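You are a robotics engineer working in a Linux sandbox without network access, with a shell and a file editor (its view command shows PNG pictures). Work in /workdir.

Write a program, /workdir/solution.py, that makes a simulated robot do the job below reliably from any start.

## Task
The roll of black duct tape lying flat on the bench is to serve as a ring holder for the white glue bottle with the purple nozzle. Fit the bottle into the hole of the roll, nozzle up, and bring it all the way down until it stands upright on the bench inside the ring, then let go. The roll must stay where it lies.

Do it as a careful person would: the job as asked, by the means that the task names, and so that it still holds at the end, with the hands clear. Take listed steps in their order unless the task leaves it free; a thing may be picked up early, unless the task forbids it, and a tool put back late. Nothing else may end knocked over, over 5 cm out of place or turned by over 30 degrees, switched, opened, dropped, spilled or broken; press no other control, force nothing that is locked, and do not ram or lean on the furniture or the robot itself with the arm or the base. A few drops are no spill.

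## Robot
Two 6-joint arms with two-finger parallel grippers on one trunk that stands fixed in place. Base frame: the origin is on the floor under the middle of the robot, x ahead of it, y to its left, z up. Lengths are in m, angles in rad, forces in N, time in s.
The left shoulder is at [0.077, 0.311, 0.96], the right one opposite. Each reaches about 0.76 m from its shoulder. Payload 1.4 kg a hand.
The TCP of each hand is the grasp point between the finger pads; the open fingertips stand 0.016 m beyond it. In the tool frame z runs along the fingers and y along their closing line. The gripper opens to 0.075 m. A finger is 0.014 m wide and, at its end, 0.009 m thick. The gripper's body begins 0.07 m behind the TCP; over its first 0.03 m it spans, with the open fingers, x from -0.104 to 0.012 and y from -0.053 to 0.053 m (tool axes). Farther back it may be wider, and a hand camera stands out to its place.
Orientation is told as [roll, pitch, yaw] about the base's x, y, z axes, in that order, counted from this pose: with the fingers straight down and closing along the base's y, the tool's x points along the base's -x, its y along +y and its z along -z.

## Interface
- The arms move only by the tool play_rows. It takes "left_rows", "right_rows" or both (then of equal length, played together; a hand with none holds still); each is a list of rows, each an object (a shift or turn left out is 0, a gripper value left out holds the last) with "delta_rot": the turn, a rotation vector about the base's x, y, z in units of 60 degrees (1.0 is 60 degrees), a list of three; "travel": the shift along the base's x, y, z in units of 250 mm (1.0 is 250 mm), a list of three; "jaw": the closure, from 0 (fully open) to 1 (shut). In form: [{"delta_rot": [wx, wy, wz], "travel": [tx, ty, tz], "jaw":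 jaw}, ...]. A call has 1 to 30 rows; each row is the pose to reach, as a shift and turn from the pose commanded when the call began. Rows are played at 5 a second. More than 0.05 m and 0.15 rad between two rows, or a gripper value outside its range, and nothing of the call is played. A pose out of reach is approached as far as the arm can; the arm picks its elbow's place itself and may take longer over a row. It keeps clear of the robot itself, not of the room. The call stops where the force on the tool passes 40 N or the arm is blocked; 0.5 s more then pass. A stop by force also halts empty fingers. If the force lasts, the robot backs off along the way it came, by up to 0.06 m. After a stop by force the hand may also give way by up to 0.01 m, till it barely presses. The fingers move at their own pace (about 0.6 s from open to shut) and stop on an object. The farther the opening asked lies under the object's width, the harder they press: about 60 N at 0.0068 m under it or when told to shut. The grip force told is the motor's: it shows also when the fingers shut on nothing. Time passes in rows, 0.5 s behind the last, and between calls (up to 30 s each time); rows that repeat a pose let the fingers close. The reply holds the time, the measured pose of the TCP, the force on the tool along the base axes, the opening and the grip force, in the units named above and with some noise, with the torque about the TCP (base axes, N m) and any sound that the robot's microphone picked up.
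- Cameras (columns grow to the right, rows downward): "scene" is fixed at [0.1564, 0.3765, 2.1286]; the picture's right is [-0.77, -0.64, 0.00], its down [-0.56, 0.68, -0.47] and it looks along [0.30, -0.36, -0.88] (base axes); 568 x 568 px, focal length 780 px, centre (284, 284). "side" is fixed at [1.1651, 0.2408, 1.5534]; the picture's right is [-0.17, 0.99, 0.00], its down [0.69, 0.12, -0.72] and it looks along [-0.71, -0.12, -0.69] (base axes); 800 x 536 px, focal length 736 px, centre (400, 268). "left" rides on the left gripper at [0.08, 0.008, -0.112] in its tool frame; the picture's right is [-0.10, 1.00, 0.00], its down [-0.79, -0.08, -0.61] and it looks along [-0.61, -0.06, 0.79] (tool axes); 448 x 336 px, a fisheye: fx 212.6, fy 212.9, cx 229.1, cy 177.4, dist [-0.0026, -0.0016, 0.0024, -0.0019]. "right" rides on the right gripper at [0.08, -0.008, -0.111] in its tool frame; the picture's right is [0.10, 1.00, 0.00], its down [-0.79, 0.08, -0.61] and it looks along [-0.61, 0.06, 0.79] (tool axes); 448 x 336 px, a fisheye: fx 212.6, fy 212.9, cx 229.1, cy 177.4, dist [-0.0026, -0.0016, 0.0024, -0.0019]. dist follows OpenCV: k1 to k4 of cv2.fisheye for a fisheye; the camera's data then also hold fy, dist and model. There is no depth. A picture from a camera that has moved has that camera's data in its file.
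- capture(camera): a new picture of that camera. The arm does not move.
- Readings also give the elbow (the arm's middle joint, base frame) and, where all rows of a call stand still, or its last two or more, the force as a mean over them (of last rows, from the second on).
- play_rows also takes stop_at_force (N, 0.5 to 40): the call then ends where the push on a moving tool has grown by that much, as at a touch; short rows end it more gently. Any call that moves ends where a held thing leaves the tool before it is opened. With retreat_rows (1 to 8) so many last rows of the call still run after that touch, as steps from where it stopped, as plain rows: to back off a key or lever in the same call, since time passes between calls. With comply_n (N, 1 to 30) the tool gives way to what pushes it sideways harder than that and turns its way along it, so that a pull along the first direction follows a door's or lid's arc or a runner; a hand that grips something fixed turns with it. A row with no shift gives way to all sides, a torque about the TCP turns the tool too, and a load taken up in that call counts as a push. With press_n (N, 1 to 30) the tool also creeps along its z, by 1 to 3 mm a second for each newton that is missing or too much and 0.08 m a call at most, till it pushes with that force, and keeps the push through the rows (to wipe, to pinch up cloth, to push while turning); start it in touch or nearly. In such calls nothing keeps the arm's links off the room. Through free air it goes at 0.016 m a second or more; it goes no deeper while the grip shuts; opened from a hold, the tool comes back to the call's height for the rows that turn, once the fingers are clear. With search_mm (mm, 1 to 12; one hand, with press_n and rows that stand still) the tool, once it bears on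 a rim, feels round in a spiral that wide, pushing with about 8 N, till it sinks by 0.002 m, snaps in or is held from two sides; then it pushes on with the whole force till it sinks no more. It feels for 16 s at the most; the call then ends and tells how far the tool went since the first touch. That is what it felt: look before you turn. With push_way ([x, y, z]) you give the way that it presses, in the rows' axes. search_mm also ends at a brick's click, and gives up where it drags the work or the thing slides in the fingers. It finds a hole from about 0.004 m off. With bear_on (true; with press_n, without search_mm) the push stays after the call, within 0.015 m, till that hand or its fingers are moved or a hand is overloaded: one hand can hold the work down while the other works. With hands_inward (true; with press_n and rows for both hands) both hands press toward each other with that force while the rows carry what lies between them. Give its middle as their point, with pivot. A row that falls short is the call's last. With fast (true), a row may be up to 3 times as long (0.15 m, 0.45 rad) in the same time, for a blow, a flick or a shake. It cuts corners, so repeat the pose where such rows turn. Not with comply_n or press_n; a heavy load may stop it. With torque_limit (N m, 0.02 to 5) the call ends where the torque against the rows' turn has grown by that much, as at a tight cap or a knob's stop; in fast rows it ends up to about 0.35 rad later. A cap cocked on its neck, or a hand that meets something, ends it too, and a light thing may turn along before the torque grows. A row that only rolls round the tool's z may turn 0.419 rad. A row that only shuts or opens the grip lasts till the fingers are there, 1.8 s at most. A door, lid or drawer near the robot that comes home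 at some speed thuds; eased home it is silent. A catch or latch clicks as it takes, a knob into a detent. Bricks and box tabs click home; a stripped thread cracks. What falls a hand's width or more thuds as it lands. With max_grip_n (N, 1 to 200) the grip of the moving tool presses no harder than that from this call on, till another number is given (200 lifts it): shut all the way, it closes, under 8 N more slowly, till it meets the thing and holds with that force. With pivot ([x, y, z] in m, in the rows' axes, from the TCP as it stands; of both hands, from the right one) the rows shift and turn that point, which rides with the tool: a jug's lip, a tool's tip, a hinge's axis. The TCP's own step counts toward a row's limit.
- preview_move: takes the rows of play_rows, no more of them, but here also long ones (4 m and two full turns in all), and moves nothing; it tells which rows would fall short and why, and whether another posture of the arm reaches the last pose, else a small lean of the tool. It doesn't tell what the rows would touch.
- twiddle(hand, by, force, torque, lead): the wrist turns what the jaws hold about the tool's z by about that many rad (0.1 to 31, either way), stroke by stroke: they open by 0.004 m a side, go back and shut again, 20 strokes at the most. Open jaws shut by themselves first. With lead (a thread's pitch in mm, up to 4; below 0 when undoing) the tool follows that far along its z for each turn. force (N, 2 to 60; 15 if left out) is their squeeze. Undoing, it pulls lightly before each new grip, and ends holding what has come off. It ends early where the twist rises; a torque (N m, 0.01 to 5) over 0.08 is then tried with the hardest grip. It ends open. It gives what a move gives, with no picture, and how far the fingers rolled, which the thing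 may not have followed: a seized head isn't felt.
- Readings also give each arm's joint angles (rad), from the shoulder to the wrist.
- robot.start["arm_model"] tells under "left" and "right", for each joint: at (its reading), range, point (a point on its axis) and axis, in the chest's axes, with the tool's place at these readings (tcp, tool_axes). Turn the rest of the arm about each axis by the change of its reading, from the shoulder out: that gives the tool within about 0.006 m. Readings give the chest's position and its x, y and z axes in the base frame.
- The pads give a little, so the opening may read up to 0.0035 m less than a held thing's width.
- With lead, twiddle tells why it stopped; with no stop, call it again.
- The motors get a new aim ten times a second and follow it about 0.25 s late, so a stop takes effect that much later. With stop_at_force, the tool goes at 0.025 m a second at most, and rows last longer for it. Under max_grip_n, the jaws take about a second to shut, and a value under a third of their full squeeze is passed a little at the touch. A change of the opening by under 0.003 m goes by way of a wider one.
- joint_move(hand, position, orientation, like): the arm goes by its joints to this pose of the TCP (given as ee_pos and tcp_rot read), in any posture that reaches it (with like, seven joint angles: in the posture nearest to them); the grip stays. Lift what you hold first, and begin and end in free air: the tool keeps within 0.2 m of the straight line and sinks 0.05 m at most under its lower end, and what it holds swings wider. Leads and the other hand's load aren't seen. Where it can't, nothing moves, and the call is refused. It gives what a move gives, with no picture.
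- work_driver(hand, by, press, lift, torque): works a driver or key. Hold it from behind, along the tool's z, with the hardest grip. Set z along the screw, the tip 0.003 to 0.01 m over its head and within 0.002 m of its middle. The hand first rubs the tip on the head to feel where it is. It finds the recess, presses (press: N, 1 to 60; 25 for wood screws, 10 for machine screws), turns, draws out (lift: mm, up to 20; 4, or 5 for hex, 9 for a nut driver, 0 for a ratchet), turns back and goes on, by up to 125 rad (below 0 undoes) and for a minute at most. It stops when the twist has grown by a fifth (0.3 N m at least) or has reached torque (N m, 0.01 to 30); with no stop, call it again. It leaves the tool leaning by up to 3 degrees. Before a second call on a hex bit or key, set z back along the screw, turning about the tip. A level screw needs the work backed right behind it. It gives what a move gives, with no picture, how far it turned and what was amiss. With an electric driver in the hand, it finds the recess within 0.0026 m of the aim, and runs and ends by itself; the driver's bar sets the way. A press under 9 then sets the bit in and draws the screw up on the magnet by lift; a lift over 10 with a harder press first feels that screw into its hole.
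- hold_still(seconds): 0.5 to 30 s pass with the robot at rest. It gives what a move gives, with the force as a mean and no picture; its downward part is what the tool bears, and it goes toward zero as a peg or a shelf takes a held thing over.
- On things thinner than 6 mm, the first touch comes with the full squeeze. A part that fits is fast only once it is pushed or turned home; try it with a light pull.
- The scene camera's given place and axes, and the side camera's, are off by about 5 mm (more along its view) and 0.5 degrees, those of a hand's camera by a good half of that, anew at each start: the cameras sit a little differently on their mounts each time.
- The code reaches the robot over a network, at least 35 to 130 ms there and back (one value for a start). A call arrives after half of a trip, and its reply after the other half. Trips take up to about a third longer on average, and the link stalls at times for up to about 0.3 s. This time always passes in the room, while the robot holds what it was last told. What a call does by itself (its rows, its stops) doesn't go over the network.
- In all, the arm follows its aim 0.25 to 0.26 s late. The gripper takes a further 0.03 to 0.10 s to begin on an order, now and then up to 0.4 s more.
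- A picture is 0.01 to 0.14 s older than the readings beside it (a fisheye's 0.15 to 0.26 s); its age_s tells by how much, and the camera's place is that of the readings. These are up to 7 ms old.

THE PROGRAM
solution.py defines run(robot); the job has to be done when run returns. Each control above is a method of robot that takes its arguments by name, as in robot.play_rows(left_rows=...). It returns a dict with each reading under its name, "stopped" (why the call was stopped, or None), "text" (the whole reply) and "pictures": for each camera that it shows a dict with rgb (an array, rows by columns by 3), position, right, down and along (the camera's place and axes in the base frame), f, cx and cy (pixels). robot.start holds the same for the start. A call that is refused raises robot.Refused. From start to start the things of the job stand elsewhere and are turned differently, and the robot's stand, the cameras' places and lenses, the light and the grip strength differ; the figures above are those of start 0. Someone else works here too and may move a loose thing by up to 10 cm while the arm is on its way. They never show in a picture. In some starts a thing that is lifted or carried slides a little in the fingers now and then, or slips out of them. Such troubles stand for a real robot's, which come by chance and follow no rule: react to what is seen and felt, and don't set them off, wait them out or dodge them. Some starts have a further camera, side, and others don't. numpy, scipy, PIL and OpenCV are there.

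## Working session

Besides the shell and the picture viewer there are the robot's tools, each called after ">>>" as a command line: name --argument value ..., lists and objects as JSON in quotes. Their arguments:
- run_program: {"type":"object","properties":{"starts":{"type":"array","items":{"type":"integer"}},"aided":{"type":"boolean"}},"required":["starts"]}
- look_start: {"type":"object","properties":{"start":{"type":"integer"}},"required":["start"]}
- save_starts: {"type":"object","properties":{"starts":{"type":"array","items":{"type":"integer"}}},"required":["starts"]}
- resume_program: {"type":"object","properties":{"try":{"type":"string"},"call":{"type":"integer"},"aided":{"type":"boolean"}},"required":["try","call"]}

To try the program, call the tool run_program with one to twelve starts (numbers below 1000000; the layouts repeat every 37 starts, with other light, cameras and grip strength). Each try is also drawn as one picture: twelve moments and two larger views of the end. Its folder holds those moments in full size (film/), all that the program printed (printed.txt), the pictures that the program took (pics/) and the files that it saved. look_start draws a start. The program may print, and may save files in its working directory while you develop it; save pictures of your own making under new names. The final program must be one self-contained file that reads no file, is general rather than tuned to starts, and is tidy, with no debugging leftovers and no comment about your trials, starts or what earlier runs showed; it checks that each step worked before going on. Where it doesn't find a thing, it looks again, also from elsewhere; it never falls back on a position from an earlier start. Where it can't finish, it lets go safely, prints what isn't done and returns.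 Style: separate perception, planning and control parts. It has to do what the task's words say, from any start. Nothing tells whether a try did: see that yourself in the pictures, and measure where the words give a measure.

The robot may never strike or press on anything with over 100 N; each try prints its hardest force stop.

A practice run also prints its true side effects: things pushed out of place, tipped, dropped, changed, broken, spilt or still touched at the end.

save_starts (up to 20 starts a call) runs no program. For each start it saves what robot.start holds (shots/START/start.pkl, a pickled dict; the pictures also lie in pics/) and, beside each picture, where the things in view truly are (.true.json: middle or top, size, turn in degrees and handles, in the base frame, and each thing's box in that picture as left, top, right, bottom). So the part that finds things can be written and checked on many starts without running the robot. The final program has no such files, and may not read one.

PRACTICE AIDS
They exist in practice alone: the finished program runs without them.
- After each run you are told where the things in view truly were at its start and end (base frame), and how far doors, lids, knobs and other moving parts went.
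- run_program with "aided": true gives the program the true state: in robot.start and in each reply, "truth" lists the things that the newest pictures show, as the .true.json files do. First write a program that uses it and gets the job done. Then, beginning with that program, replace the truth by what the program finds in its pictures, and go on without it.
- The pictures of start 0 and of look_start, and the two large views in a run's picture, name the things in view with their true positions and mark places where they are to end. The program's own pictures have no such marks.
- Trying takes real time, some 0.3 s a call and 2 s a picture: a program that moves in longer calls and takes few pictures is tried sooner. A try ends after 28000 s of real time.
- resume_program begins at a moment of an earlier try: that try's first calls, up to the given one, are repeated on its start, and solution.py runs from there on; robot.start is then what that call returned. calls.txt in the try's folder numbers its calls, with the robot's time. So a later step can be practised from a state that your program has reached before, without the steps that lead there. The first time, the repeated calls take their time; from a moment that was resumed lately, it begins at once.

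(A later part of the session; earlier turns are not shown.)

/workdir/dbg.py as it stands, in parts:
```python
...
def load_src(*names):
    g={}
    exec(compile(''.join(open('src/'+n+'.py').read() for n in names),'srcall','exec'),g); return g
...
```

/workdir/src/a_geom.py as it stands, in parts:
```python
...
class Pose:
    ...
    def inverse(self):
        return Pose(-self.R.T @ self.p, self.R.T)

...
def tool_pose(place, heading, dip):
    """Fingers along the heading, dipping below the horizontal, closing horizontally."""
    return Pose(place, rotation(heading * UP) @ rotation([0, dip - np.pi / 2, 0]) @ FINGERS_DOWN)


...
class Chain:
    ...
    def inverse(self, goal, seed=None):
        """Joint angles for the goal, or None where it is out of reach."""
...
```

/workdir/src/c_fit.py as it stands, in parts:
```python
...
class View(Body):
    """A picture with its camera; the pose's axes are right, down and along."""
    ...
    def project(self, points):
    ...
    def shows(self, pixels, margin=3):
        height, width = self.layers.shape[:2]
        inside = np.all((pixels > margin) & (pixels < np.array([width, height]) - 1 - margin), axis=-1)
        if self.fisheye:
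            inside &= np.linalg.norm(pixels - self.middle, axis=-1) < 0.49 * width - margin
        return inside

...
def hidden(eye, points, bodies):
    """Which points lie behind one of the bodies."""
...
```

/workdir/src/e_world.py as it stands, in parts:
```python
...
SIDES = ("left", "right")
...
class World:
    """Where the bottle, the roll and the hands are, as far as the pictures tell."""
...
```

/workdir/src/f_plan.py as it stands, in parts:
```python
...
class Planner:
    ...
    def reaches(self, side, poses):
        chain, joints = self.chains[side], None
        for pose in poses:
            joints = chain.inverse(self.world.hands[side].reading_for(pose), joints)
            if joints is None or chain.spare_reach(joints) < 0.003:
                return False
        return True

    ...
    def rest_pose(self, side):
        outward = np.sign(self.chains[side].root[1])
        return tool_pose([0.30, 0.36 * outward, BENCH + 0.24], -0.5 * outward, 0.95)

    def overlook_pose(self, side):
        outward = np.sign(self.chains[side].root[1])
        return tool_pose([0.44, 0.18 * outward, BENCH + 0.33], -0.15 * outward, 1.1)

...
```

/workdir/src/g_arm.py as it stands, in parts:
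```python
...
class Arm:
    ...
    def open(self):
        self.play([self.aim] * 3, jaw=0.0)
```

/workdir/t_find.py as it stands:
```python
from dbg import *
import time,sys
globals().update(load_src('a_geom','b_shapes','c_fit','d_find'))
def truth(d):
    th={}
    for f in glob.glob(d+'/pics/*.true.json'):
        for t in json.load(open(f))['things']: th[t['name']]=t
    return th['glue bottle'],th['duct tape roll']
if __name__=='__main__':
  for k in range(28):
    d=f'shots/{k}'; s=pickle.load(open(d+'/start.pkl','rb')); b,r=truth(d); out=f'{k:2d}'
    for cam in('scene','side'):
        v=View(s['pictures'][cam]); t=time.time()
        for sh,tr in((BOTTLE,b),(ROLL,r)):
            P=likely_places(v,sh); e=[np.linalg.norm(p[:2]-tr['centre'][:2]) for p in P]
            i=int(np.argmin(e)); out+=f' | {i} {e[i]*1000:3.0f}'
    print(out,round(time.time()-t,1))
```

```bash
cd /workdir && cat src/g_arm.py src/h_job.py
```

```text
# ----------------------------------------------------------------------------
# Control: one arm
# ----------------------------------------------------------------------------

# Of each joint: N m per rad that it gives way, and the rad by which friction holds it back.
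STIFFNESS = np.array([80.0, 80.0, 1.0, 80.0, 11.5, 11.5, 11.5])
FRICTION = np.array([0.004, 0.017, 0.0, 0.011, 0.010, 0.005, 0.004])
BOTTLE_WEIGHT, GRIP_FORCE = 3.05, 40
# A hand that rests turned much farther than this from its aim counts as blocked.
MOST_LEAD = 0.175
ROWS_PER_CALL = 30


class Arm:
    """Moves a hand along straight lines, aiming past the goal by what the soft joints lose."""

    def __init__(self, robot, side, hand):
        self.robot, self.side, self.hand = robot, side, hand
        self.chain = Chain(robot.start, side)
        self.joints = self.aim = self.chain.home
        self.aim_is_known = False
        self.load = 0.0

    @property
    def opening(self):
        return self.hand.shape.opening

    def send(self, control, aim, **arguments):
        """Calls a control of the robot that leaves the motors at this aim, and takes its readings."""
        try:
            reply = control(**arguments)
        except self.robot.Refused as refusal:
            raise Setback(f"the {self.side} arm refused a move: {refusal}") from refusal
        self.hand.follow(tool_reading(reply, self.side))
        self.hand.shape.opening = reply[self.side + "_opening"]
        rough = np.array(reply[self.side + "_joint angles"])
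        exact = self.chain.inverse(self.hand.carrier.pose, rough)
        self.joints, self.aim = rough if exact is None else exact, aim
        if reply["stopped"]:
            self.aim, self.aim_is_known = self.joints, False
            raise Setback(reply["stopped"])

    def play(self, aims, jaw=None, **options):
        """Sends joint aims as rows, each a shift and turn from the last aim of the call before."""
        for first in range(0, len(aims), ROWS_PER_CALL):
            part, origin, rows = aims[first:first + ROWS_PER_CALL], self.chain.forward(self.aim), []
            for aim in part:
                step = self.chain.forward(aim).minus(origin)
                rows.append({"travel": (step[:3] / 0.25).tolist(), "delta_rot": (step[3:] / (np.pi / 3)).tolist()})
                if jaw is not None:
                    rows[-1]["jaw"] = jaw
            self.send(self.robot.play_rows, part[-1], **{self.side + "_rows": rows}, **options)

    def sag(self, joints):
        tool, points, axes = self.chain.links(joints)
        return -self.load * np.cross(axes, tool.p - points)[:, 2] / STIFFNESS

    def resting_aim(self, joints):
        """The aim that holds the arm still at these joints; friction takes over part of a long lead."""
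        sag = self.sag(joints)
        hand = self.chain.forward(joints) @ self.hand.local
        lead = np.linalg.norm(hand.minus(self.chain.forward(joints - sag))[3:])
        share = np.clip((lead - MOST_LEAD) / 0.04, 0.0, 0.9)
        return joints - sag + share * np.clip(sag, -FRICTION, FRICTION)

    def anchor(self):
        """Sets the motors' aim outright, for at the start and after a stop it is only roughly known."""
        aim = self.resting_aim(self.joints)
        pose = self.chain.forward(aim)
        self.send(self.robot.joint_move, aim, hand=self.side, position=pose.p.tolist(),
                  orientation=tool_angles(pose), like=aim.tolist())
        self.aim_is_known = True

    def move(self, *goals, stride=0.012):
        """Takes the true hand through the goals, a stride at most in each row."""
        if not self.aim_is_known:
            self.anchor()
        way = way_through([self.hand.pose, *goals], stride)[1:]
        joints, aims = self.joints, [self.aim]
        for pose in way:
            ahead = self.chain.inverse(self.hand.reading_for(pose), joints)
            if ahead is None:
                raise Setback(f"the {self.side} arm cannot reach that far")
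            turning = np.sign(ahead - joints) * (np.abs(ahead - joints) > 0.002 / len(way))
            aim = ahead - self.sag(ahead) + turning * FRICTION
            rows = steps_between(self.chain.forward(aims[-1]), self.chain.forward(aim), 0.04)
            aims.extend(np.linspace(aims[-1], aim, len(rows) + 1)[1:])
            joints = ahead
        self.play([*aims[1:], aims[-1], self.resting_aim(joints)])

    def bear(self, load):
        """From the next move on, allows for this weight in the hand."""
        if load != self.load:
            self.load, self.hand.doubt = load, min(1.0, self.hand.doubt + 0.15)

    def shut(self):
        self.play([self.aim] * 4, jaw=1.0, max_grip_n=GRIP_FORCE)

    def open(self):
        self.play([self.aim] * 3, jaw=0.0)


# ----------------------------------------------------------------------------
# Control: the job
# ----------------------------------------------------------------------------

ATTEMPTS = 14
GRIP_WIDTHS = {BODY_GRIP: (0.037, 0.054), CAP_GRIP: (0.025, 0.033)}
SHUT, OPEN = 0.004, 0.070
CLEAR_OF_ROLL = BESIDE_ROLL - 0.012
HOVER_HEIGHT, ENTERED_HEIGHT = ROLL.HEIGHT + 0.010, ROLL.HEIGHT - 0.016


class Slip(Setback):
    """The bottle did not stay in the fingers as it was gripped."""


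class Job:
    def __init__(self, robot):
        self.world = World(robot)
        self.planner = Planner(robot.start, self.world)
        self.arms = {side: Arm(robot, side, self.world.hands[side]) for side in SIDES}
        self.bottle, self.roll = self.world.things
        self.worker = None
        self.grip_width = 0.0
        self.bench_places = []

    def run(self):
        for _ in range(ATTEMPTS):
            try:
                self.find_things()
                if self.world.off_centre() < ROLL.OUTER + 0.015:
                    self.inspect()
                self.bring_bottle_into_ring()
                self.rest()
            except Setback as setback:
                print("Setback:", setback)
                self.let_go()
            else:
                print("Done: the bottle stands upright on the bench inside the roll.")
                return
        print("Not done: the bottle does not stand inside the roll.")

    def find_things(self):
        if self.world.survey(self.world.fixed_cameras):
            return
        for outlook in (self.planner.rest_pose, self.planner.overlook_pose):
            for side in SIDES:
                self.travel(side, outlook(side))
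            if self.world.survey([*self.world.fixed_cameras, *SIDES]):
                return
        raise Setback("no camera shows both the roll and the bottle standing")

    def inspect(self):
        """Looks from close by at a bottle that seems to be in the ring."""
        for side in SIDES:
            self.travel(side, self.planner.watch_pose(side, [self.world.hands[other(side)].pose]))
        self.world.look(RELEASED)

    def bring_bottle_into_ring(self):
        for _ in range(3):
            if self.world.bottle_is_in_ring():
                return
            transfer = self.planner.next_transfer()
            try:
                self.do_transfer(transfer)
            except Setback as setback:
                if not isinstance(setback, Slip):
                    self.planner.failures.append(transfer)
                raise
        if not self.world.bottle_is_in_ring():
            raise Setback("the bottle is still outside the ring")

    def do_transfer(self, transfer):
        watcher, foot = other(transfer.side), self.bottle.pose.p
        carrying = self.planner.carrying_poses(transfer, foot)
        self.travel(watcher, self.planner.watch_pose(watcher, transfer.approach(self.bottle.pose) + carrying))
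        self.pick_up(transfer)
        if self.planner.goes_into_ring(transfer):
            beside = self.planner.beside_roll(on_bench(self.bottle.pose.p))
            self.carry_low(beside, transfer.last_heading)
            self.watch_closely(watcher, carrying[1:])
            self.insert(beside)
            self.set_down(self.roll.pose.p)
        else:
            self.carry_low(transfer.place, transfer.last_heading)
            self.set_down(transfer.place)
        self.world.look(HELD)
        if not self.world.bottle_stands():
            raise Setback("the bottle has not come down on the bench")
        self.release()
        self.world.look(RELEASED)
        if not self.world.bottle_stands():
            raise Setback("the bottle does not stand upright after letting go")
        self.bottle.pose = upright(on_bench(self.bottle.pose.p), self.bottle.pose.yaw)

    def travel(self, side, goal):
        self.arms[side].move(*self.planner.route(side, goal), stride=0.035)

    def watch_closely(self, side, working_poses):
        pose, roll = self.planner.watch_pose(side, working_poses), self.roll.pose.p
        if distance(pose.p, roll) < distance(self.world.hands[side].pose.p, roll) - 0.05:
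            self.travel(side, pose)
            self.world.look(HELD)

    def pick_up(self, transfer):
        """Closes in on the bottle, looking at each stage, grips it and lifts it a little."""
        self.travel(transfer.side, transfer.approach(self.bottle.pose)[0])
        if self.world.follow_moves():
            raise Setback("the bottle or the roll has been moved")
        arm = self.worker = self.arms[transfer.side]
        planned = self.bottle.pose
        for stage in (1, 2, 2):
            self.world.look(STANDING)
            change = self.bottle.pose.minus(planned)
            if np.linalg.norm(change[:3]) > 0.025 or abs(change[5]) > 0.3:
                raise Setback("the bottle does not stand as it did when the grip was planned")
            goal = transfer.approach(self.bottle.pose)[stage]
            if np.linalg.norm(goal.p - arm.hand.pose.p) > 0.003:
                arm.move(goal)
        self.bench_places += [self.roll.pose.p, on_bench(self.bottle.pose.p)]
        arm.shut()
        narrowest, widest = GRIP_WIDTHS[transfer.height]
        if not narrowest < arm.opening < widest:
            raise Setback(f"the fingers closed to {arm.opening:.3f} m, which does not fit the grip")
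        if transfer.height == BODY_GRIP:
            squared = wrap(arm.hand.pose.heading - self.bottle.pose.yaw, np.pi)
            self.bottle.pose = self.bottle.pose.moved(turn=0.5 * squared * UP)
        self.bottle.ride_on(arm.hand)
        self.grip_width = arm.opening
        arm.bear(BOTTLE_WEIGHT)
        self.carry(self.holding(self.bottle.pose.p + CARRY_HEIGHT * UP), stride=0.004)
        self.world.look(HELD)

    def holding(self, foot, heading=None):
        """The pose of the working hand that holds the bottle upright with its foot there."""
        turn = 0.0 if heading is None else wrap(heading - self.worker.hand.pose.heading)
        return upright(foot, self.bottle.pose.yaw + turn) @ self.bottle.local.inverse()

    def carry(self, *poses, stride=0.01):
        """Moves the hand with the bottle, and feels whether it still holds it as before."""
        try:
            self.worker.move(*poses, stride=stride)
        finally:
            if abs(self.worker.opening - self.grip_width) > 0.0025:
                raise Slip(f"the grip closed from {self.grip_width:.3f} m to {self.worker.opening:.3f} m")

    def carry_low(self, place, heading):
        """Carries the bottle just above the bench in short moves, looking on the way."""
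        start, first_heading = self.bottle.pose.p, self.worker.hand.pose.heading
        legs = 1 + int(distance(start, place) / 0.08)
        for share in np.arange(1, legs + 1) / legs:
            self.bench_places.append(on_bench(start + share * (place - start)))
            goal = self.holding(self.bench_places[-1] + CARRY_HEIGHT * UP,
                                first_heading + share * wrap(heading - first_heading))
            for pose in steps_between(self.worker.hand.pose, goal, 0.028):
                self.carry(pose)
            self.world.look(HELD)

    def insert(self, beside):
        """Raises the bottle over the rim, centres it on the hole and lowers it in."""
        self.carry(self.holding(beside + HOP_HEIGHT * UP), stride=0.012)
        self.world.look(HELD)
        way = [self.holding(beside + HOP_HEIGHT * UP)] if self.bottle.pose.p[2] < BENCH + HOVER_HEIGHT else []
        for tolerance in (0.003, 0.004, 0.005, 0.006):
            way += [self.holding(self.roll.pose.p + height * UP) for height in (HOP_HEIGHT, HOVER_HEIGHT)]
            self.carry(*way, stride=0.015)
            self.world.look(HELD)
            if self.world.misfit() < tolerance:
                break
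            way = []
        else:
            raise Setback("the bottle does not come to hang over the middle of the hole")
        self.carry(self.holding(self.roll.pose.p + ENTERED_HEIGHT * UP), stride=0.008)
        self.world.look(HELD)
        if self.bottle.pose.p[2] > BENCH + ROLL.HEIGHT - 0.005:
            raise Setback("the bottle has not gone into the hole")

    def set_down(self, place):
        """Lowers the bottle till the bench takes its weight; the soft arm sinks as long as it does not."""
        goal = self.holding(on_bench(place) - 0.005 * UP)
        for _ in range(3):
            self.worker.bear(BOTTLE_WEIGHT)
            self.carry(goal, stride=0.006)
            height = self.worker.hand.pose.p[2]
            self.unload()
            sunk = height - self.worker.hand.pose.p[2]
            if sunk < 0.012:
                return
            goal = goal.moved(-sunk * UP)
        raise Setback("the bottle finds nothing to stand on")

    def unload(self):
        """Takes the pull for the bottle's weight off the arm."""
        if self.worker.load:
            self.worker.bear(0.0)
            self.worker.move(self.worker.hand.pose)

    def release(self):
        """Opens the fingers and draws the hand back."""
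        arm = self.worker
        self.bottle.ride_on(None)
        arm.open()
        if arm.opening < OPEN:
            raise Setback("the fingers have not opened")
        arm.move(backed(arm.hand.pose, *RETREAT))
        self.worker = None

    def let_go(self):
        """After a setback: puts a held bottle down where it can stand, and clears the hands."""
        if self.bottle.carrier and self.worker.opening > SHUT:
            attempt(self.look_at_held_bottle)
            attempt(self.put_down_safely)
        for _ in range(3):
            if self.worker:
                attempt(self.unload)
                attempt(self.release)
        if not self.worker or self.worker.opening > OPEN:
            self.worker = None
            attempt(self.rest)

    def look_at_held_bottle(self):
        try:
            self.world.look(SLIPPED)
        except Setback:
            self.world.follow_moves()
            self.world.look(SLIPPED)

    def put_down_safely(self):
        """Takes a bottle that hangs or leans in the fingers upright over free bench, or into the hole."""
        self.grip_width, foot, roll = self.worker.opening, self.bottle.pose.p, self.roll.pose.p
        if self.world.bottle_stands():
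            return
        if distance(foot, roll) < 0.012 and foot[2] < BENCH + ROLL.HEIGHT - 0.005:
            foot = roll
        elif distance(foot, roll) < CLEAR_OF_ROLL and foot[2] > BENCH + 0.5 * ROLL.HEIGHT:
            free = max(reversed(self.bench_places), key=lambda place: min(distance(place, roll), CLEAR_OF_ROLL))
            height = max(foot[2] - BENCH, HOP_HEIGHT)
            self.carry(*[self.holding(on_bench(place) + height * UP) for place in (foot, free)])
            foot = free
        self.set_down(foot)

    def rest(self):
        for side in SIDES:
            self.travel(side, self.planner.rest_pose(side))


def attempt(step):
    """Does a step of letting go; if it fails, the steps after it still have to be done."""
    try:
        step()
    except Setback as setback:
        print("While letting go:", setback)


def run(robot):
    Job(robot).run()
```

```bash
cd /workdir && cat src/z_debug.py; cat build.sh edit.py stats.py
```

```text
# ---- debug tail (not part of the final program)
import pickle, time as _time
_D = dict(plays=[], looks=[], truth={}, t=0.0, pics={}, f=None)
def _say(*a):
    print(f"{_D['t']:6.1f}", *a, file=_D['f'], flush=True)
class _Spy:
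    def __init__(self, r):
        self.r, self.start, self.Refused = r, r.start, r.Refused; self.note(r.start)
    def note(self, x):
        for t in x.get('truth', []) or []: _D['truth'][t['name']] = t
        _D['t'] = x.get('t', _D['t']); _D['pics'].update(x.get('pictures') or {})
        if 'left_wrist_force' in x: _D['reply'] = x
        if x.get('heard'): _say('HEARD', x['heard'])
        return x
    def __getattr__(self, n):
        return lambda **k: self.note(getattr(self.r, n)(**k))
def _state(w):
    P = lambda p: (p.p, p.R)
    return dict(hands={s: (P(h.carrier.pose), P(h.local), P(h.mount), h.doubt, h.shape.opening) for s, h in w.hands.items()},
                bottle=P(w.bottle.pose), roll=P(w.roll.pose), held=[s for s, h in w.hands.items() if w.bottle.carrier is h])
def _tr():
    b, r = _D['truth'].get('glue bottle'), _D['truth'].get('duct tape roll')
    return b, r
_look, _confirm = World.look, World.confirm
def _c(self, views):
    ag = []
    for v in views:
        for t in self.things:
            s = Edges(v, t, self.scenery).support(); ag.append(f"{s.sum() / (len(s) + 10):.2f}/{len(s)}")
    b, r = _tr(); e = ''
    if b and r:
        c = self.bottle.pose.apply(0.0875 * UP) - self.roll.pose.apply(0.025 * UP)
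        e = f"err {np.round(1000 * (c - (np.array(b['centre']) - r['centre'])), 1)} yaw {np.degrees(wrap(self.bottle.pose.yaw - np.radians(b['yaw']))):.0f} tilt {np.degrees(self.bottle.pose.tilt):.1f}/{b['tilt']}"
    ch = ''
    for s, h in self.hands.items():
        d = h.local.minus(Pose(*_D['before']['hands'][s][1])); ch += f" {s[0]}:d{h.doubt:.2f} {1000 * np.linalg.norm(d[:3]):.1f}mm {np.degrees(np.linalg.norm(d[3:])):.1f}"
    _say(f"look{len(_D['looks'])}", ' '.join(ag), 'off', np.round(1000 * (self.bottle.pose.p - self.roll.pose.p), 1), e, ch)
    _confirm(self, views)
def _l(self, *a, **k):
    _D['before'] = _state(self)
    try:
        return _look(self, *a, **k)
    finally:
        _D['looks'].append(dict(before=_D['before'], after=_state(self), args=(a, k), pics={s: _D['pics'][s] for s in SIDES}, truth=_tr(), t=_D['t']))
World.look, World.confirm = _l, _c
_fm, _find = World.follow_moves, find
def find(view, shape, scenery):
    r = _find(view, shape, scenery); _D.setdefault('finds', []).append((shape is BOTTLE, r)); return r
def _f(self):
    _D['finds'] = []; old = [t.pose.p for t in self.things]
    m = _fm(self)
    _say('follow_moves', m, [('b' if b else 'r', r and round(1000 * distance(r.p, old[0 if b else 1]), 1)) for b, r in _D['finds']])
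    return m
World.follow_moves = _f
def _wrap(name):
    f = getattr(Job, name)
    def g(self, *a, **k):
        x = ''
        if name == 'do_transfer':
            T = a[0]; x = f"{T.side} h{T.height} dip{np.degrees(T.dip):.0f} {np.degrees(T.heading):.0f}>{np.degrees(T.last_heading):.0f}"
            print(x)
        _say(name, x)
        try:
            return f(self, *a, **k)
        except Setback as e:
            _say(' !', name, e); raise
        finally:
            b, r = _tr()
            if name in ('pick_up', 'set_down', 'release', 'put_down_safely', 'find_things') and b and r: _say('   true', b['centre'], b['yaw'], b['tilt'], r['centre'], 'op', [a.opening for a in self.arms.values()])
    setattr(Job, name, g)
for _n in ('find_things', 'inspect', 'do_transfer', 'pick_up', 'insert', 'set_down', 'release', 'let_go', 'put_down_safely'): _wrap(_n)
_play = Arm.play
def _p(self, aims, jaw=None, **o):
    j0, a0 = self.joints.copy(), np.array(self.aim)
    try:
        return _play(self, aims, jaw, **o)
    finally:
        r = _D['reply']
        _D['plays'].append(dict(t=_D['t'], side=self.side, j0=j0, a0=a0, aims=np.array(aims), j=self.joints.copy(), load=self.load, turning=np.sign(np.array(aims[-2]) - aims[-1]) if len(aims) > 1 else 0 * self.joints, known=self.aim_is_known, tr=_tr(), hand=self.hand.pose.p,
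            jaw=jaw, lead=_D.get('lead'), opening=self.opening, F=r[self.side + '_wrist_force'], T=r[self.side + '_ft_torque'], stopped=r['stopped'], text=r['text'], raw=r[self.side + '_joint angles'], ff=r[self.side + '_finger_force']))
Arm.play = _p
def run(robot):
    np.set_printoptions(suppress=True)
    _D['f'] = open('trace.txt', 'w')
    spy = _Spy(robot)
    if NO_SIDE: spy.start = dict(robot.start, pictures={k: v for k, v in robot.start['pictures'].items() if k != 'side'})
    scenario(robot)
    if SCENARIO == 'drop': globals()['ATTEMPTS'] = 4
    try:
        Job(spy).run()
    finally:
        pickle.dump(_D['looks'], open('looks.pkl', 'wb')); pickle.dump((_D['plays'], {k: v for k, v in robot.start.items() if k != 'pictures'}), open('plays.pkl', 'wb'))
_anchor = Arm.anchor
def _a(self):
    p0 = self.hand.pose.p; t0 = _D['t']
    try:
        _anchor(self)
    finally:
        _say('anchor', self.side, 'load', self.load, 'moved', np.round(1000 * (self.hand.pose.p - p0), 1), 'dt', round(_D['t'] - t0, 1), _D['reply']['stopped'])
Arm.anchor = _a
_rest = Arm.resting_aim
def _r(self, j):
    a = _rest(self, j); h = self.chain.forward(j) @ self.hand.local
    _D['lead'] = [round(float(np.linalg.norm(h.minus(self.chain.forward(x))[3:])), 3) for x in (j - self.sag(j), a)]
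    return a
Arm.resting_aim = _r
def scenario(robot):
    rng = np.random.default_rng(int(robot.start['pictures']['scene']['rgb'].sum()))
    if SCENARIO == 'moved':
        what = rng.choice(['bottle', 'roll', 'roll']); when = rng.choice([0, 0, 1, 2] if what == 'bottle' else [0, 1, 3, 4, 5, 6, 7])
        shift = rng.uniform(0.012, 0.1) * level(rng.uniform(0, 6.28)); state = dict(done=False)
        print('SCENARIO', what, when, np.round(shift, 3))
        def fake(w):
            if not state['done']:
                state['done'] = True; b = getattr(w, what); b.pose = b.pose.moved(shift); _say('FAKE MOVE', what, shift)
        sv, lk = World.survey, World.look
        def survey(self, c):
            r = sv(self, c)
            if when == 0: fake(self)
            return r
        def look(self, s):
            if len(_D['looks']) == when: fake(self)
            return lk(self, s)
        World.survey, World.look = survey, look
    if SCENARIO == 'drop':
        share = rng.uniform(0.1, 0.95); state = dict(armed=False, done=False, n=0); print('SCENARIO drop', round(share, 2))
        ins = Job.insert
        def insert(self, *a):
            state['armed'] = not state['done']; return ins(self, *a)
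        Job.insert = insert
        def play_rows(self, **k):
            if state['armed']:
                state['n'] += 1
                if state['n'] == 2:
                    state.update(armed=False, done=True); rows = k.get('left_rows') or k['right_rows']; i = int(share * (len(rows) - 3))
                    for j, row in enumerate(rows):
                        if j >= i: row['jaw'] = 0.25 if j < i + 2 else 1.0
                    _say('FAKE DROP row', i, len(rows))
            return self.note(self.r.play_rows(**k))
        _Spy.play_rows = play_rows
SCENARIO = 'drop'
NO_SIDE = True
#!/bin/bash
cd /workdir
cat src/{a_geom,b_shapes,c_fit,d_find,e_world,f_plan,g_arm,h_job}.py > solution.py
[ "$1" = dbg ] && cat src/z_debug.py >> solution.py
python -c "import ast;ast.parse(open('solution.py').read())" && wc -l solution.py
def sub(path, old, new, count=1):
    path='/workdir/src/'+path if '/' not in path else path
    s=open(path).read()
    assert s.count(old)>=1, (path, old)
    if count==1: assert s.count(old)==1, (path, old, s.count(old))
    open(path,'w').write(s.replace(old,new))
def between(path, first, last, new):
    path='/workdir/src/'+path if '/' not in path else path
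    s=open(path).read(); a=s.index(first); b=s.index(last,a+1) if last else len(s)
    open(path,'w').write(s[:a]+new+s[b:])
import sys,glob,re,pickle,numpy as np
for run in [r for p in sys.argv[1:] for r in sorted(glob.glob('runs/'+p),key=lambda s:(s[:8],int(s.split('start')[1])))]:
    T=open(run+'/trace.txt').read().split('\n'); pr=open(run+'/printed.txt').read().strip().split('\n')
    P,S=pickle.load(open(run+'/plays.pkl','rb'))
    tr=[p['tr'] for p in P if p['tr'][0] and p['tr'][1]]
    out=''
    if tr:
        r0=np.array(tr[0][1]['centre']); rm=max(np.linalg.norm(np.array(r['centre'])-r0) for b,r in tr)
        b,r=tr[-1]; off=np.array(b['centre'])-r['centre']
        over=[(b['centre'][2]-0.8873-0.0497) for b,r in tr if 0.008<np.hypot(*(np.array(b['centre'])-r['centre'])[:2])<0.065]
        hov=[np.hypot(*(np.array(b['centre'])-r['centre'])[:2]) for b,r in tr if np.hypot(*(np.array(b['centre'])-r['centre'])[:2])<0.03 and b['centre'][2]>0.937]
        out=f"roll{1000*rm:.0f} end{1000*np.hypot(*off[:2]):.0f} tilt{max(b['tilt'] for b,r in tr)} minz{1000*min(over,default=0.099):.0f} hov{[round(1000*h) for h in hov]}"
    L=[l for l in T if re.match(r'\s*[\d.]+ look',l)]
    ag=np.array([[float(x) for x in re.findall(r'(-?\d\.\d\d)/(\d+)',l)[k]] for l in L for k in range(4)]).reshape(-1,4,2)
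    rl=ag[:,[1,3]].reshape(-1,2); bo=(ag[:,[0,2],0]*(ag[:,[0,2],1]+10)).sum(1)/(ag[:,[0,2],1].sum(1)+10)
    E=np.array([[float(x) for x in re.search(r'err \[(.*?)\]',l).group(1).split()] for l in L if 'err [' in l] or [[0,0,0]])
    print(run[5:],f"t{P[-1]['t']:.0f}",out,f"looks{len(L)} minroll{rl[rl[:,1]>60,0].min():.2f} minbot{bo.min():.2f} err{np.abs(E).max():.1f}",'stops',sum(bool(p['stopped']) for p in P),'setbacks',sum(l.startswith(('Setb','While')) for l in pr),pr[-1][:8])
```

```bash
cd /workdir && for s in 56 58 42; do echo == $s; cat runs/018_start$s/printed.txt; tail -n 45 runs/018_start$s/trace.txt | cut -c1-200; done; cat t_plan.py
```

```text
== 56
SCENARIO drop 0.64
left h0.084 dip25 -53>-36
Setback: the grip closed from 0.041 m to 0.033 m
left h0.084 dip25 -37>-36
Setback: the grip closed from 0.043 m to 0.031 m
right h0.084 dip25 39>21
Setback: the bottle does not show where it was expected
left h0.084 dip20 -80>-33
Setback: the bottle does not show where it was expected
Not done: the bottle does not stand inside the roll.
  52.9 pick_up 
  56.0 follow_moves False [('b', None), ('r', None)]
  56.0 look5 0.60/147 0.52/157 0.51/90 0.52/198 off [-15.  138.4  -0. ] err [-0.   2.4  0.5] yaw 0 tilt 0.0/0  l:d1.00 18.0mm 4.4 r:d1.00 18.7mm 3.2
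  63.9 look6 0.53/260 0.62/90 0.49/92 0.50/199 off [-14.4 139.7  -0.2] err [0.5 3.8 0.3] yaw -0 tilt 0.1/0  l:d0.54 2.7mm 1.1 r:d0.10 0.1mm 0.1
  67.2 look7 0.49/256 0.60/122 0.47/83 0.50/200 off [-13.8 140.9  -1.1] err [ 1.1  4.9 -0.6] yaw -1 tilt 0.1/0  l:d0.34 1.2mm 0.6 r:d0.10 0.1mm 0.1
  73.3 look8 0.44/256 0.71/141 0.52/86 0.50/199 off [-16.2 138.7  13. ] err [0.7 1.8 0.4] yaw 0 tilt 1.4/1  l:d0.32 3.0mm 1.9 r:d0.10 0.1mm 0.1
  73.3    true [0.584, 0.041, 0.9] -46.0 1 [0.6, -0.094, 0.825] op [0.0428, 0.0748]
  77.0 look9 0.42/257 0.70/108 0.52/102 0.47/199 off [-13.2  97.4  10.8] err [-0.   1.5  0.3] yaw -0 tilt 0.9/1  l:d0.23 1.5mm 0.2 r:d0.10 0.2mm 0.1
  77.0 insert 
  79.9 look10 0.46/259 0.61/241 0.54/106 0.51/197 off [-12.   99.2  68.6] err [0.2 1.9 0.1] yaw 0 tilt 0.3/0  l:d0.28 1.3mm 0.6 r:d0.10 0.3mm 0.1
  79.9 FAKE DROP row 4 10
  83.3  ! insert the grip closed from 0.043 m to 0.031 m
  83.3  ! do_transfer the grip closed from 0.043 m to 0.031 m
  83.3 let_go 
  83.3 look11 0.19/145 0.04/6 0.17/117 0.52/144 off [  7.1  -8.6 -16.5] err [  3.1 -16.2 -63.2] yaw 14 tilt 4.0/16  l:d0.50 8.8mm 4.3 r:d0.10 0.2mm 0.1
  83.3 put_down_safely 
  83.3 set_down 
  88.6    true [0.593, -0.076, 0.938] -50.0 20 [0.6, -0.094, 0.825] op [0.0313, 0.0748]
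  88.6    true [0.593, -0.076, 0.938] -50.0 20 [0.6, -0.094, 0.825] op [0.0313, 0.0748]
  88.6 release 
  93.1    true [0.62, -0.141, 0.888] -77.0 69 [0.603, -0.098, 0.825] op [0.0746, 0.0748]
  99.4 find_things 
 104.1    true [0.62, -0.141, 0.888] -77.0 69 [0.603, -0.098, 0.825] op [0.0746, 0.0748]
 104.1 do_transfer right h0.084 dip25 39>21
 116.8 pick_up 
 119.8 follow_moves False []
 119.8 look12 0.18/205 0.45/139 0.09/200 0.30/151 off [-175.    94.8   -0.1] err [-192.   137.8   -0.6] yaw -62 tilt 0.0/69  l:d1.00 24.8mm 7.2 r:d1.00 37.1mm 5.9
 119.8  ! pick_up the bottle does not show where it was expected
 119.8    true [0.62, -0.141, 0.888] -77.0 69 [0.603, -0.098, 0.825] op [0.0746, 0.0748]
 119.8  ! do_transfer the bottle does not show where it was expected
 119.8 let_go 
 119.8 release 
 125.5    true [0.62, -0.141, 0.888] -77.0 69 [0.603, -0.098, 0.825] op [0.0746, 0.0748]
 131.2 find_things 
 135.9    true [0.62, -0.141, 0.888] -77.0 69 [0.603, -0.098, 0.825] op [0.0746, 0.0748]
 135.9 do_transfer left h0.084 dip20 -80>-33
 148.6 pick_up 
 152.1 follow_moves False []
 152.1 look13 0.09/145 0.35/190 0.03/175 0.37/220 off [-108.7  -14.7   -0.3] err [-125.7   28.3   -0.8] yaw -10 tilt 0.1/69  l:d1.00 21.9mm 12.2 r:d1.00 21.8mm 8.4
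 152.1  ! pick_up the bottle does not show where it was expected
 152.1    true [0.62, -0.141, 0.888] -77.0 69 [0.603, -0.098, 0.825] op [0.0746, 0.0748]
 152.1  ! do_transfer the bottle does not show where it was expected
 152.1 let_go 
 152.1 release 
 158.2    true [0.62, -0.141, 0.888] -77.0 69 [0.603, -0.098, 0.825] op [0.0746, 0.0748]
== 58
SCENARIO drop 0.85
right h0.084 dip20 38>21
Setback: the grip closed from 0.044 m to 0.031 m
Setback: the left hand has no free way
Setback: the left hand has no free way
Setback: the left hand has no free way
Not done: the bottle does not stand inside the roll.
   0.0 find_things 
   0.0    true [0.623, 0.141, 0.887] -156.0 0 [0.683, -0.059, 0.825] op [0.0748, 0.075]
   0.0 do_transfer right h0.084 dip20 38>21
   4.0 anchor left load 0.0 moved [0.1 0.2 0. ] dt 4.0 None
   7.2 pick_up 
   8.0 anchor right load 0.0 moved [0.1 0.  0. ] dt 0.8 None
  11.6 follow_moves False [('b', np.float64(0.5)), ('r', np.float64(0.0))]
  11.6 look0 0.45/136 0.67/67 0.56/134 0.00/0 off [-60.3 204.5  -0.1] err [-0.3  4.4  0.4] yaw -0 tilt 0.0/0  l:d1.00 26.3mm 4.2 r:d1.00 18.7mm 4.0
  18.8 look1 0.46/136 0.49/23 0.51/268 0.61/46 off [-59.5 202.1  -0.2] err [0.5 2.  0.3] yaw -2 tilt 0.0/0  l:d0.10 0.5mm 0.1 r:d0.53 1.4mm 1.7
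  22.1 look2 0.43/91 0.60/25 0.46/275 0.00/0 off [-60.3 203.4  -0.3] err [-0.4  3.4  0.2] yaw -2 tilt 0.0/0  l:d0.10 0.1mm 0.1 r:d0.35 2.3mm 0.6
  28.7 look3 0.53/92 0.65/49 0.46/258 0.00/0 off [-61.1 203.   11.9] err [-2.   4.7  0.4] yaw -1 tilt 0.2/0  l:d0.10 0.2mm 0.1 r:d0.32 1.5mm 0.3
  28.7    true [0.624, 0.139, 0.899] -154.0 0 [0.683, -0.059, 0.825] op [0.0748, 0.0439]
  32.9 look4 0.42/105 0.65/44 0.43/263 0.68/64 off [-46.4 145.4  10. ] err [0.1 1.4 0.5] yaw -2 tilt 1.2/1  l:d0.10 0.4mm 0.1 r:d0.37 3.5mm 1.0
  37.4 look5 0.47/97 0.64/39 0.43/255 0.72/113 off [-29.5  92.6  13.1] err [0.9 0.3 0.6] yaw -1 tilt 0.4/1  l:d0.10 0.2mm 0.1 r:d0.36 3.4mm 0.5
  40.9 look6 0.39/77 0.52/59 0.43/259 0.72/113 off [-29.3  92.5  13. ] err [1.1 0.2 0.5] yaw -1 tilt 0.3/1  l:d0.96 23.6mm 4.9 r:d0.10 0.2mm 0.0
  40.9 insert 
  44.3 look7 0.39/66 0.68/68 0.45/249 0.50/138 off [-28.3  93.   67.3] err [-0.5  0.4  1.8] yaw -2 tilt 0.4/1  l:d0.10 0.1mm 0.1 r:d0.27 1.9mm 0.6
  44.3 FAKE DROP row 5 10
  48.0  ! insert the grip closed from 0.044 m to 0.031 m
  48.0  ! do_transfer the grip closed from 0.044 m to 0.031 m
  48.0 let_go 
  48.0 look8 0.17/66 0.60/59 0.19/132 0.00/0 off [30.8  4.7 -9.2] err [ 23.6   1.8 -57.1] yaw 15 tilt 5.8/9  l:d0.10 0.2mm 0.1 r:d0.47 7.6mm 0.4
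  48.0 put_down_safely 
  48.0 set_down 
  54.1    true [0.687, -0.06, 0.931] -173.0 13 [0.683, -0.059, 0.825] op [0.0748, 0.0309]
  54.1    true [0.687, -0.06, 0.931] -173.0 13 [0.683, -0.059, 0.825] op [0.0748, 0.0309]
  54.1 release 
  58.7    true [0.781, -0.145, 0.822] -84.0 90 [0.685, -0.057, 0.825] op [0.0748, 0.0754]
  65.2 find_things 
  69.8  ! find_things the left hand has no free way
  69.8    true [0.781, -0.145, 0.822] -84.0 90 [0.685, -0.057, 0.825] op [0.0748, 0.0754]
  69.8 let_go 
  79.8 find_things 
  84.7  ! find_things the left hand has no free way
  84.7    true [0.781, -0.145, 0.822] -84.0 90 [0.685, -0.057, 0.825] op [0.0748, 0.0754]
  84.7 let_go 
  94.8 find_things 
  99.7  ! find_things the left hand has no free way
  99.7    true [0.781, -0.145, 0.822] -84.0 90 [0.685, -0.057, 0.825] op [0.0748, 0.0754]
  99.7 let_go 
== 42
SCENARIO drop 0.86
left h0.084 dip25 -24>-40
Setback: the grip closed from 0.042 m to 0.000 m
Setback: the left hand has no free way
Setback: the left hand has no free way
Setback: the left hand has no free way
Not done: the bottle does not stand inside the roll.
   0.0 find_things 
   0.0    true [0.543, -0.026, 0.887] -17.0 0 [0.585, -0.141, 0.825] op [0.075, 0.0755]
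   0.0 do_transfer left h0.084 dip25 -24>-40
   4.0 anchor right load 0.0 moved [0.1 0.  0. ] dt 4.0 None
   7.2 pick_up 
   8.0 anchor left load 0.0 moved [0. 0. 0.] dt 0.8 None
  11.6 follow_moves False [('b', np.float64(0.1)), ('r', np.float64(0.0))]
  11.6 look0 0.53/168 0.53/158 0.53/114 0.46/196 off [-43.3 115.    0.2] err [-1.3  0.   0.7] yaw -1 tilt 0.0/0  l:d1.00 17.4mm 3.8 r:d1.00 11.2mm 2.6
  19.3 look1 0.52/268 0.62/94 0.50/117 0.46/195 off [-42.  117.8  -0.1] err [-0.1  2.9  0.4] yaw -1 tilt 0.1/0  l:d0.53 6.6mm 2.1 r:d0.10 0.3mm 0.1
  22.6 look2 0.47/255 0.58/114 0.48/92 0.47/194 off [-41.9 117.7  -0.3] err [0.1 2.6 0.2] yaw -2 tilt 0.0/0  l:d0.35 4.1mm 1.5 r:d0.10 0.3mm 0.1
  27.9 look3 0.42/252 0.72/119 0.49/101 0.45/193 off [-40.4 114.1  15.4] err [0.6 1.4 0.9] yaw -1 tilt 0.2/0  l:d0.32 1.3mm 0.7 r:d0.10 0.2mm 0.1
  27.9    true [0.544, -0.028, 0.902] -18.0 0 [0.585, -0.141, 0.825] op [0.0416, 0.0755]
  35.5 look4 0.45/250 0.69/75 0.60/131 0.47/192 off [-35.   91.8  12.3] err [-0.2  1.4  0.8] yaw -1 tilt 0.9/0  l:d0.37 4.2mm 1.3 r:d0.10 0.1mm 0.1
  35.5 insert 
  38.5 look5 0.47/252 0.61/163 0.51/123 0.48/193 off [-35.7  92.6  70.3] err [0.7 1.2 0.8] yaw 0 tilt 0.3/1  l:d0.28 1.0mm 0.3 r:d0.10 0.2mm 0.2
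  38.5 FAKE DROP row 6 10
  43.3  ! insert the grip closed from 0.042 m to 0.000 m
  43.3  ! do_transfer the grip closed from 0.042 m to 0.000 m
  43.3 let_go 
  44.5 release 
  49.1    true [0.524, -0.313, 0.824] -118.0 83 [0.586, -0.143, 0.825] op [0.0752, 0.0755]
  55.1 find_things 
  60.0  ! find_things the left hand has no free way
  60.0    true [0.524, -0.313, 0.824] -118.0 83 [0.586, -0.143, 0.825] op [0.0752, 0.0755]
  60.0 let_go 
  73.2 find_things 
  78.1  ! find_things the left hand has no free way
  78.1    true [0.524, -0.313, 0.824] -118.0 83 [0.586, -0.143, 0.825] op [0.0752, 0.0755]
  78.1 let_go 
  88.2 find_things 
  92.5  ! find_things the left hand has no free way
  92.5    true [0.524, -0.313, 0.824] -118.0 83 [0.586, -0.143, 0.825] op [0.0752, 0.0755]
  92.5 let_go 
from t_find import *
globals().update(load_src('a_geom','b_shapes','c_fit','d_find','e_world','f_plan'))
from multiprocessing import Pool
class R: pass
def one(k):
    d=f'shots/{k}'; s=pickle.load(open(d+'/start.pkl','rb')); b,r=truth(d); out=f'{k:2d}'
    rob=R(); rob.start=s; W=World(rob); P=Planner(s,W); t=time.time()
    W.bottle.pose=upright([*b['centre'][:2],.8],np.radians(b['yaw'])); W.roll.pose=upright([*r['centre'][:2],.8])
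    D=np.degrees
    try:
      for i in range(3):
        T=P.next_transfer(); B=W.bottle.pose; o=other(T.side)
        poses=T.approach(B)+P.carrying_poses(T,B.p)
        w=P.watch_pose(o,poses); n1=len(P.route(o,w)); W.hands[o].carrier.pose=w
        n2=len(P.route(T.side,poses[0])); W.hands[T.side].carrier.pose=poses[-1]
        out+=f' | {T.side[0]} {"body" if T.height<.1 else "cap"} dip{D(T.dip):.0f} h{D(T.heading):.0f}>{D(T.last_heading):.0f} sk{D(wrap(T.heading-B.yaw,np.pi)):.0f} c{T.cost:.1f} w({distance(w.p,W.roll.pose.p):.2f},{D(w.heading):.0f}) r{n1}{n2}'
        if P.goes_into_ring(T):
            W.bottle.pose=upright(P.beside_roll(B.p),T.last_heading); w=P.watch_pose(o,poses[4:]); n=len(P.route(o,w))
            out+=f' w({distance(w.p,W.roll.pose.p):.2f},{D(w.heading):.0f}) r{n}'; break
        out+=f' d{distance(T.place,B.p):.2f}'
        W.bottle.pose=upright(T.place,B.yaw+T.last_heading-T.heading)
    except Setback as e: out+=' SETBACK '+str(e)
    return out+f' {time.time()-t:.0f}s'
if __name__=='__main__':
    print('\n'.join(Pool(2).map(one,range(28))))
```

```bash
cd /workdir && cat t_find.py | head -30; cat > t_over.py <<'EOF'
from t_find import *
globals().update(load_src('a_geom','b_shapes','c_fit','d_find','e_world','f_plan'))
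class R: pass
for k in range(0,28,3):
    d=f'shots/{k}'; s=pickle.load(open(d+'/start.pkl','rb')); b,r=truth(d)
    rob=R(); rob.start=s; W=World(rob); P=Planner(s,W)
    out=f'{k} root {P.chains["left"].root.round(3)}'
    for side in SIDES:
        out+=f' {side} rest {P.reaches(side,[P.rest_pose(side)])} over {P.reaches(side,[P.overlook_pose(side)])}'
        j=P.chains[side].inverse(P.overlook_pose(side)); out+=' '+str(None if j is None else j.round(2))
    print(out)
print(P.chains['left'].limits)
EOF
python t_over.py
```

```text
from dbg import *
import time,sys
globals().update(load_src('a_geom','b_shapes','c_fit','d_find'))
def truth(d):
    th={}
    for f in glob.glob(d+'/pics/*.true.json'):
        for t in json.load(open(f))['things']: th[t['name']]=t
    return th['glue bottle'],th['duct tape roll']
if __name__=='__main__':
  for k in range(28):
    d=f'shots/{k}'; s=pickle.load(open(d+'/start.pkl','rb')); b,r=truth(d); out=f'{k:2d}'
    for cam in('scene','side'):
        v=View(s['pictures'][cam]); t=time.time()
        for sh,tr in((BOTTLE,b),(ROLL,r)):
            P=likely_places(v,sh); e=[np.linalg.norm(p[:2]-tr['centre'][:2]) for p in P]
            i=int(np.argmin(e)); out+=f' | {i} {e[i]*1000:3.0f}'
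    print(out,round(time.time()-t,1))
0 root [0.06  0.3   0.919] left rest True over False None right rest True over False None
3 root [0.06  0.3   0.919] left rest True over False None right rest True over False None
6 root [0.06  0.3   0.919] left rest True over False None right rest True over False None
9 root [0.06  0.3   0.919] left rest True over False None right rest True over False None
12 root [0.06  0.3   0.919] left rest True over False None right rest True over False None
15 root [0.06  0.3   0.919] left rest True over False None right rest True over False None
18 root [0.06  0.3   0.919] left rest True over False None right rest True over False None
21 root [0.06  0.3   0.919] left rest True over False None right rest True over False None
24 root [0.06  0.3   0.919] left rest True over False None right rest True over False None
27 root [0.06  0.3   0.919] left rest True over False None right rest True over False None
[[-2.5831  3.0194]
 [-1.5359  2.0595]
 [ 0.      0.    ]
 [ 0.0349  3.0543]
 [-1.5359  1.5359]
 [ 0.0349  3.1067]
 [-2.0595  2.0595]]
```

View /workdir/start0/pics/000_scene.png

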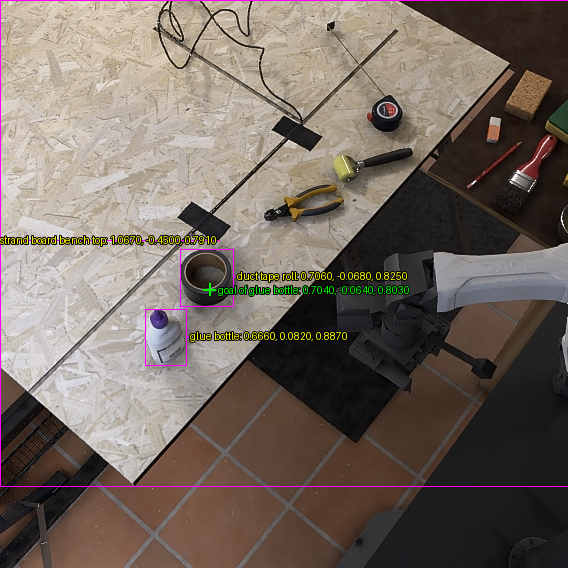

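```bash
cd /workdir && cat > t_over.py <<'EOF'
from t_find import *
globals().update(load_src('a_geom','b_shapes','c_fit','d_find','e_world','f_plan'))
class R: pass
d=f'shots/0'; s=pickle.load(open(d+'/start.pkl','rb')); b,r=truth(d)
rob=R(); rob.start=s; W=World(rob); P=Planner(s,W)
area=np.array([(x,y,0.8+z) for x in np.arange(0.5,0.86,0.05) for y in np.arange(-0.25,0.36,0.05) for z in (0,0.17)])
def cover(side,pose):
    h=W.hands[side]; h.carrier.pose=pose
    v=View(s['pictures'][side],h.pose@h.mount,h)
    ok=v.shows(v.project(area))&~hidden(v.pose.p,area,[h])
    return ok
print('rest',[cover(sd,P.rest_pose(sd)).mean().round(2) for sd in SIDES])
for x in (0.36,0.42,0.48):
  for y in (0.14,0.2,0.3):
    for z in (0.22,0.26,0.3):
        out=f'{x} {y} {z}'
        for dip in (0.8,0.95,1.1,1.25,1.4):
            pose=tool_pose([x,y,0.8+z],-0.2,dip)
            j=P.chains['left'].inverse(pose)
            out+=f' | {"-" if j is None else round(min((j-P.chains["left"].limits[:,0])[[0,1,3,4,5,6]].min(),(P.chains["left"].limits[:,1]-j)[[0,1,3,4,5,6]].min()),2)} {cover("left",pose).mean():.2f}'
        print(out)
EOF
python t_over.py
```

```text
rest [np.float64(0.71), np.float64(0.69)]
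0.36 0.14 0.22 | 0.91 0.84 | 0.72 0.75 | 0.53 0.65 | 0.35 0.46 | 0.16 0.35
0.36 0.14 0.26 | 0.75 0.91 | 0.56 0.82 | 0.37 0.72 | 0.18 0.60 | - 0.42
0.36 0.14 0.3 | 0.59 0.97 | 0.4 0.89 | 0.19 0.78 | - 0.66 | - 0.50
0.36 0.2 0.22 | 0.91 0.81 | 0.73 0.73 | 0.55 0.61 | 0.37 0.42 | 0.19 0.33
0.36 0.2 0.26 | 0.76 0.88 | 0.57 0.80 | 0.39 0.67 | 0.21 0.57 | 0.02 0.42
0.36 0.2 0.3 | 0.6 0.96 | 0.41 0.86 | 0.22 0.76 | 0.02 0.65 | - 0.50
0.36 0.3 0.22 | 0.87 0.84 | 0.7 0.75 | 0.53 0.64 | 0.37 0.45 | 0.2 0.36
0.36 0.3 0.26 | 0.72 0.89 | 0.55 0.82 | 0.38 0.69 | 0.2 0.59 | 0.03 0.45
0.36 0.3 0.3 | 0.57 0.96 | 0.39 0.87 | 0.21 0.77 | 0.03 0.66 | - 0.51
0.42 0.14 0.22 | 0.96 0.86 | 0.74 0.79 | 0.52 0.69 | 0.3 0.53 | 0.06 0.41
0.42 0.14 0.26 | 0.8 0.90 | 0.57 0.86 | 0.35 0.77 | 0.1 0.68 | - 0.52
0.42 0.14 0.3 | 0.63 0.96 | 0.4 0.91 | 0.15 0.84 | - 0.74 | - 0.61
0.42 0.2 0.22 | 0.97 0.85 | 0.76 0.78 | 0.55 0.67 | 0.33 0.51 | 0.11 0.43
0.42 0.2 0.26 | 0.81 0.91 | 0.6 0.84 | 0.38 0.75 | 0.15 0.63 | - 0.49
0.42 0.2 0.3 | 0.65 0.96 | 0.43 0.90 | 0.19 0.81 | - 0.73 | - 0.58
0.42 0.3 0.22 | 0.94 0.87 | 0.74 0.80 | 0.54 0.70 | 0.34 0.54 | 0.14 0.47
0.42 0.3 0.26 | 0.79 0.93 | 0.58 0.86 | 0.38 0.77 | 0.17 0.65 | - 0.51
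0.42 0.3 0.3 | 0.63 0.97 | 0.41 0.91 | 0.19 0.83 | - 0.74 | - 0.60
0.48 0.14 0.22 | 0.95 0.87 | 0.7 0.82 | 0.44 0.75 | 0.14 0.66 | - 0.54
0.48 0.14 0.26 | 0.79 0.90 | 0.53 0.87 | 0.24 0.84 | - 0.75 | - 0.62
0.48 0.14 0.3 | 0.62 0.92 | 0.33 0.90 | - 0.88 | - 0.80 | - 0.73
0.48 0.2 0.22 | 0.98 0.88 | 0.73 0.82 | 0.49 0.75 | 0.22 0.65 | - 0.53
0.48 0.2 0.26 | 0.81 0.92 | 0.57 0.87 | 0.3 0.82 | - 0.73 | - 0.61
0.48 0.2 0.3 | 0.65 0.94 | 0.38 0.91 | 0.04 0.87 | - 0.78 | - 0.70
0.48 0.3 0.22 | 0.96 0.89 | 0.73 0.85 | 0.49 0.77 | 0.24 0.67 | - 0.56
0.48 0.3 0.26 | 0.8 0.92 | 0.56 0.88 | 0.31 0.84 | 0.02 0.75 | - 0.62
0.48 0.3 0.3 | 0.63 0.95 | 0.38 0.92 | 0.08 0.88 | - 0.80 | - 0.71
```

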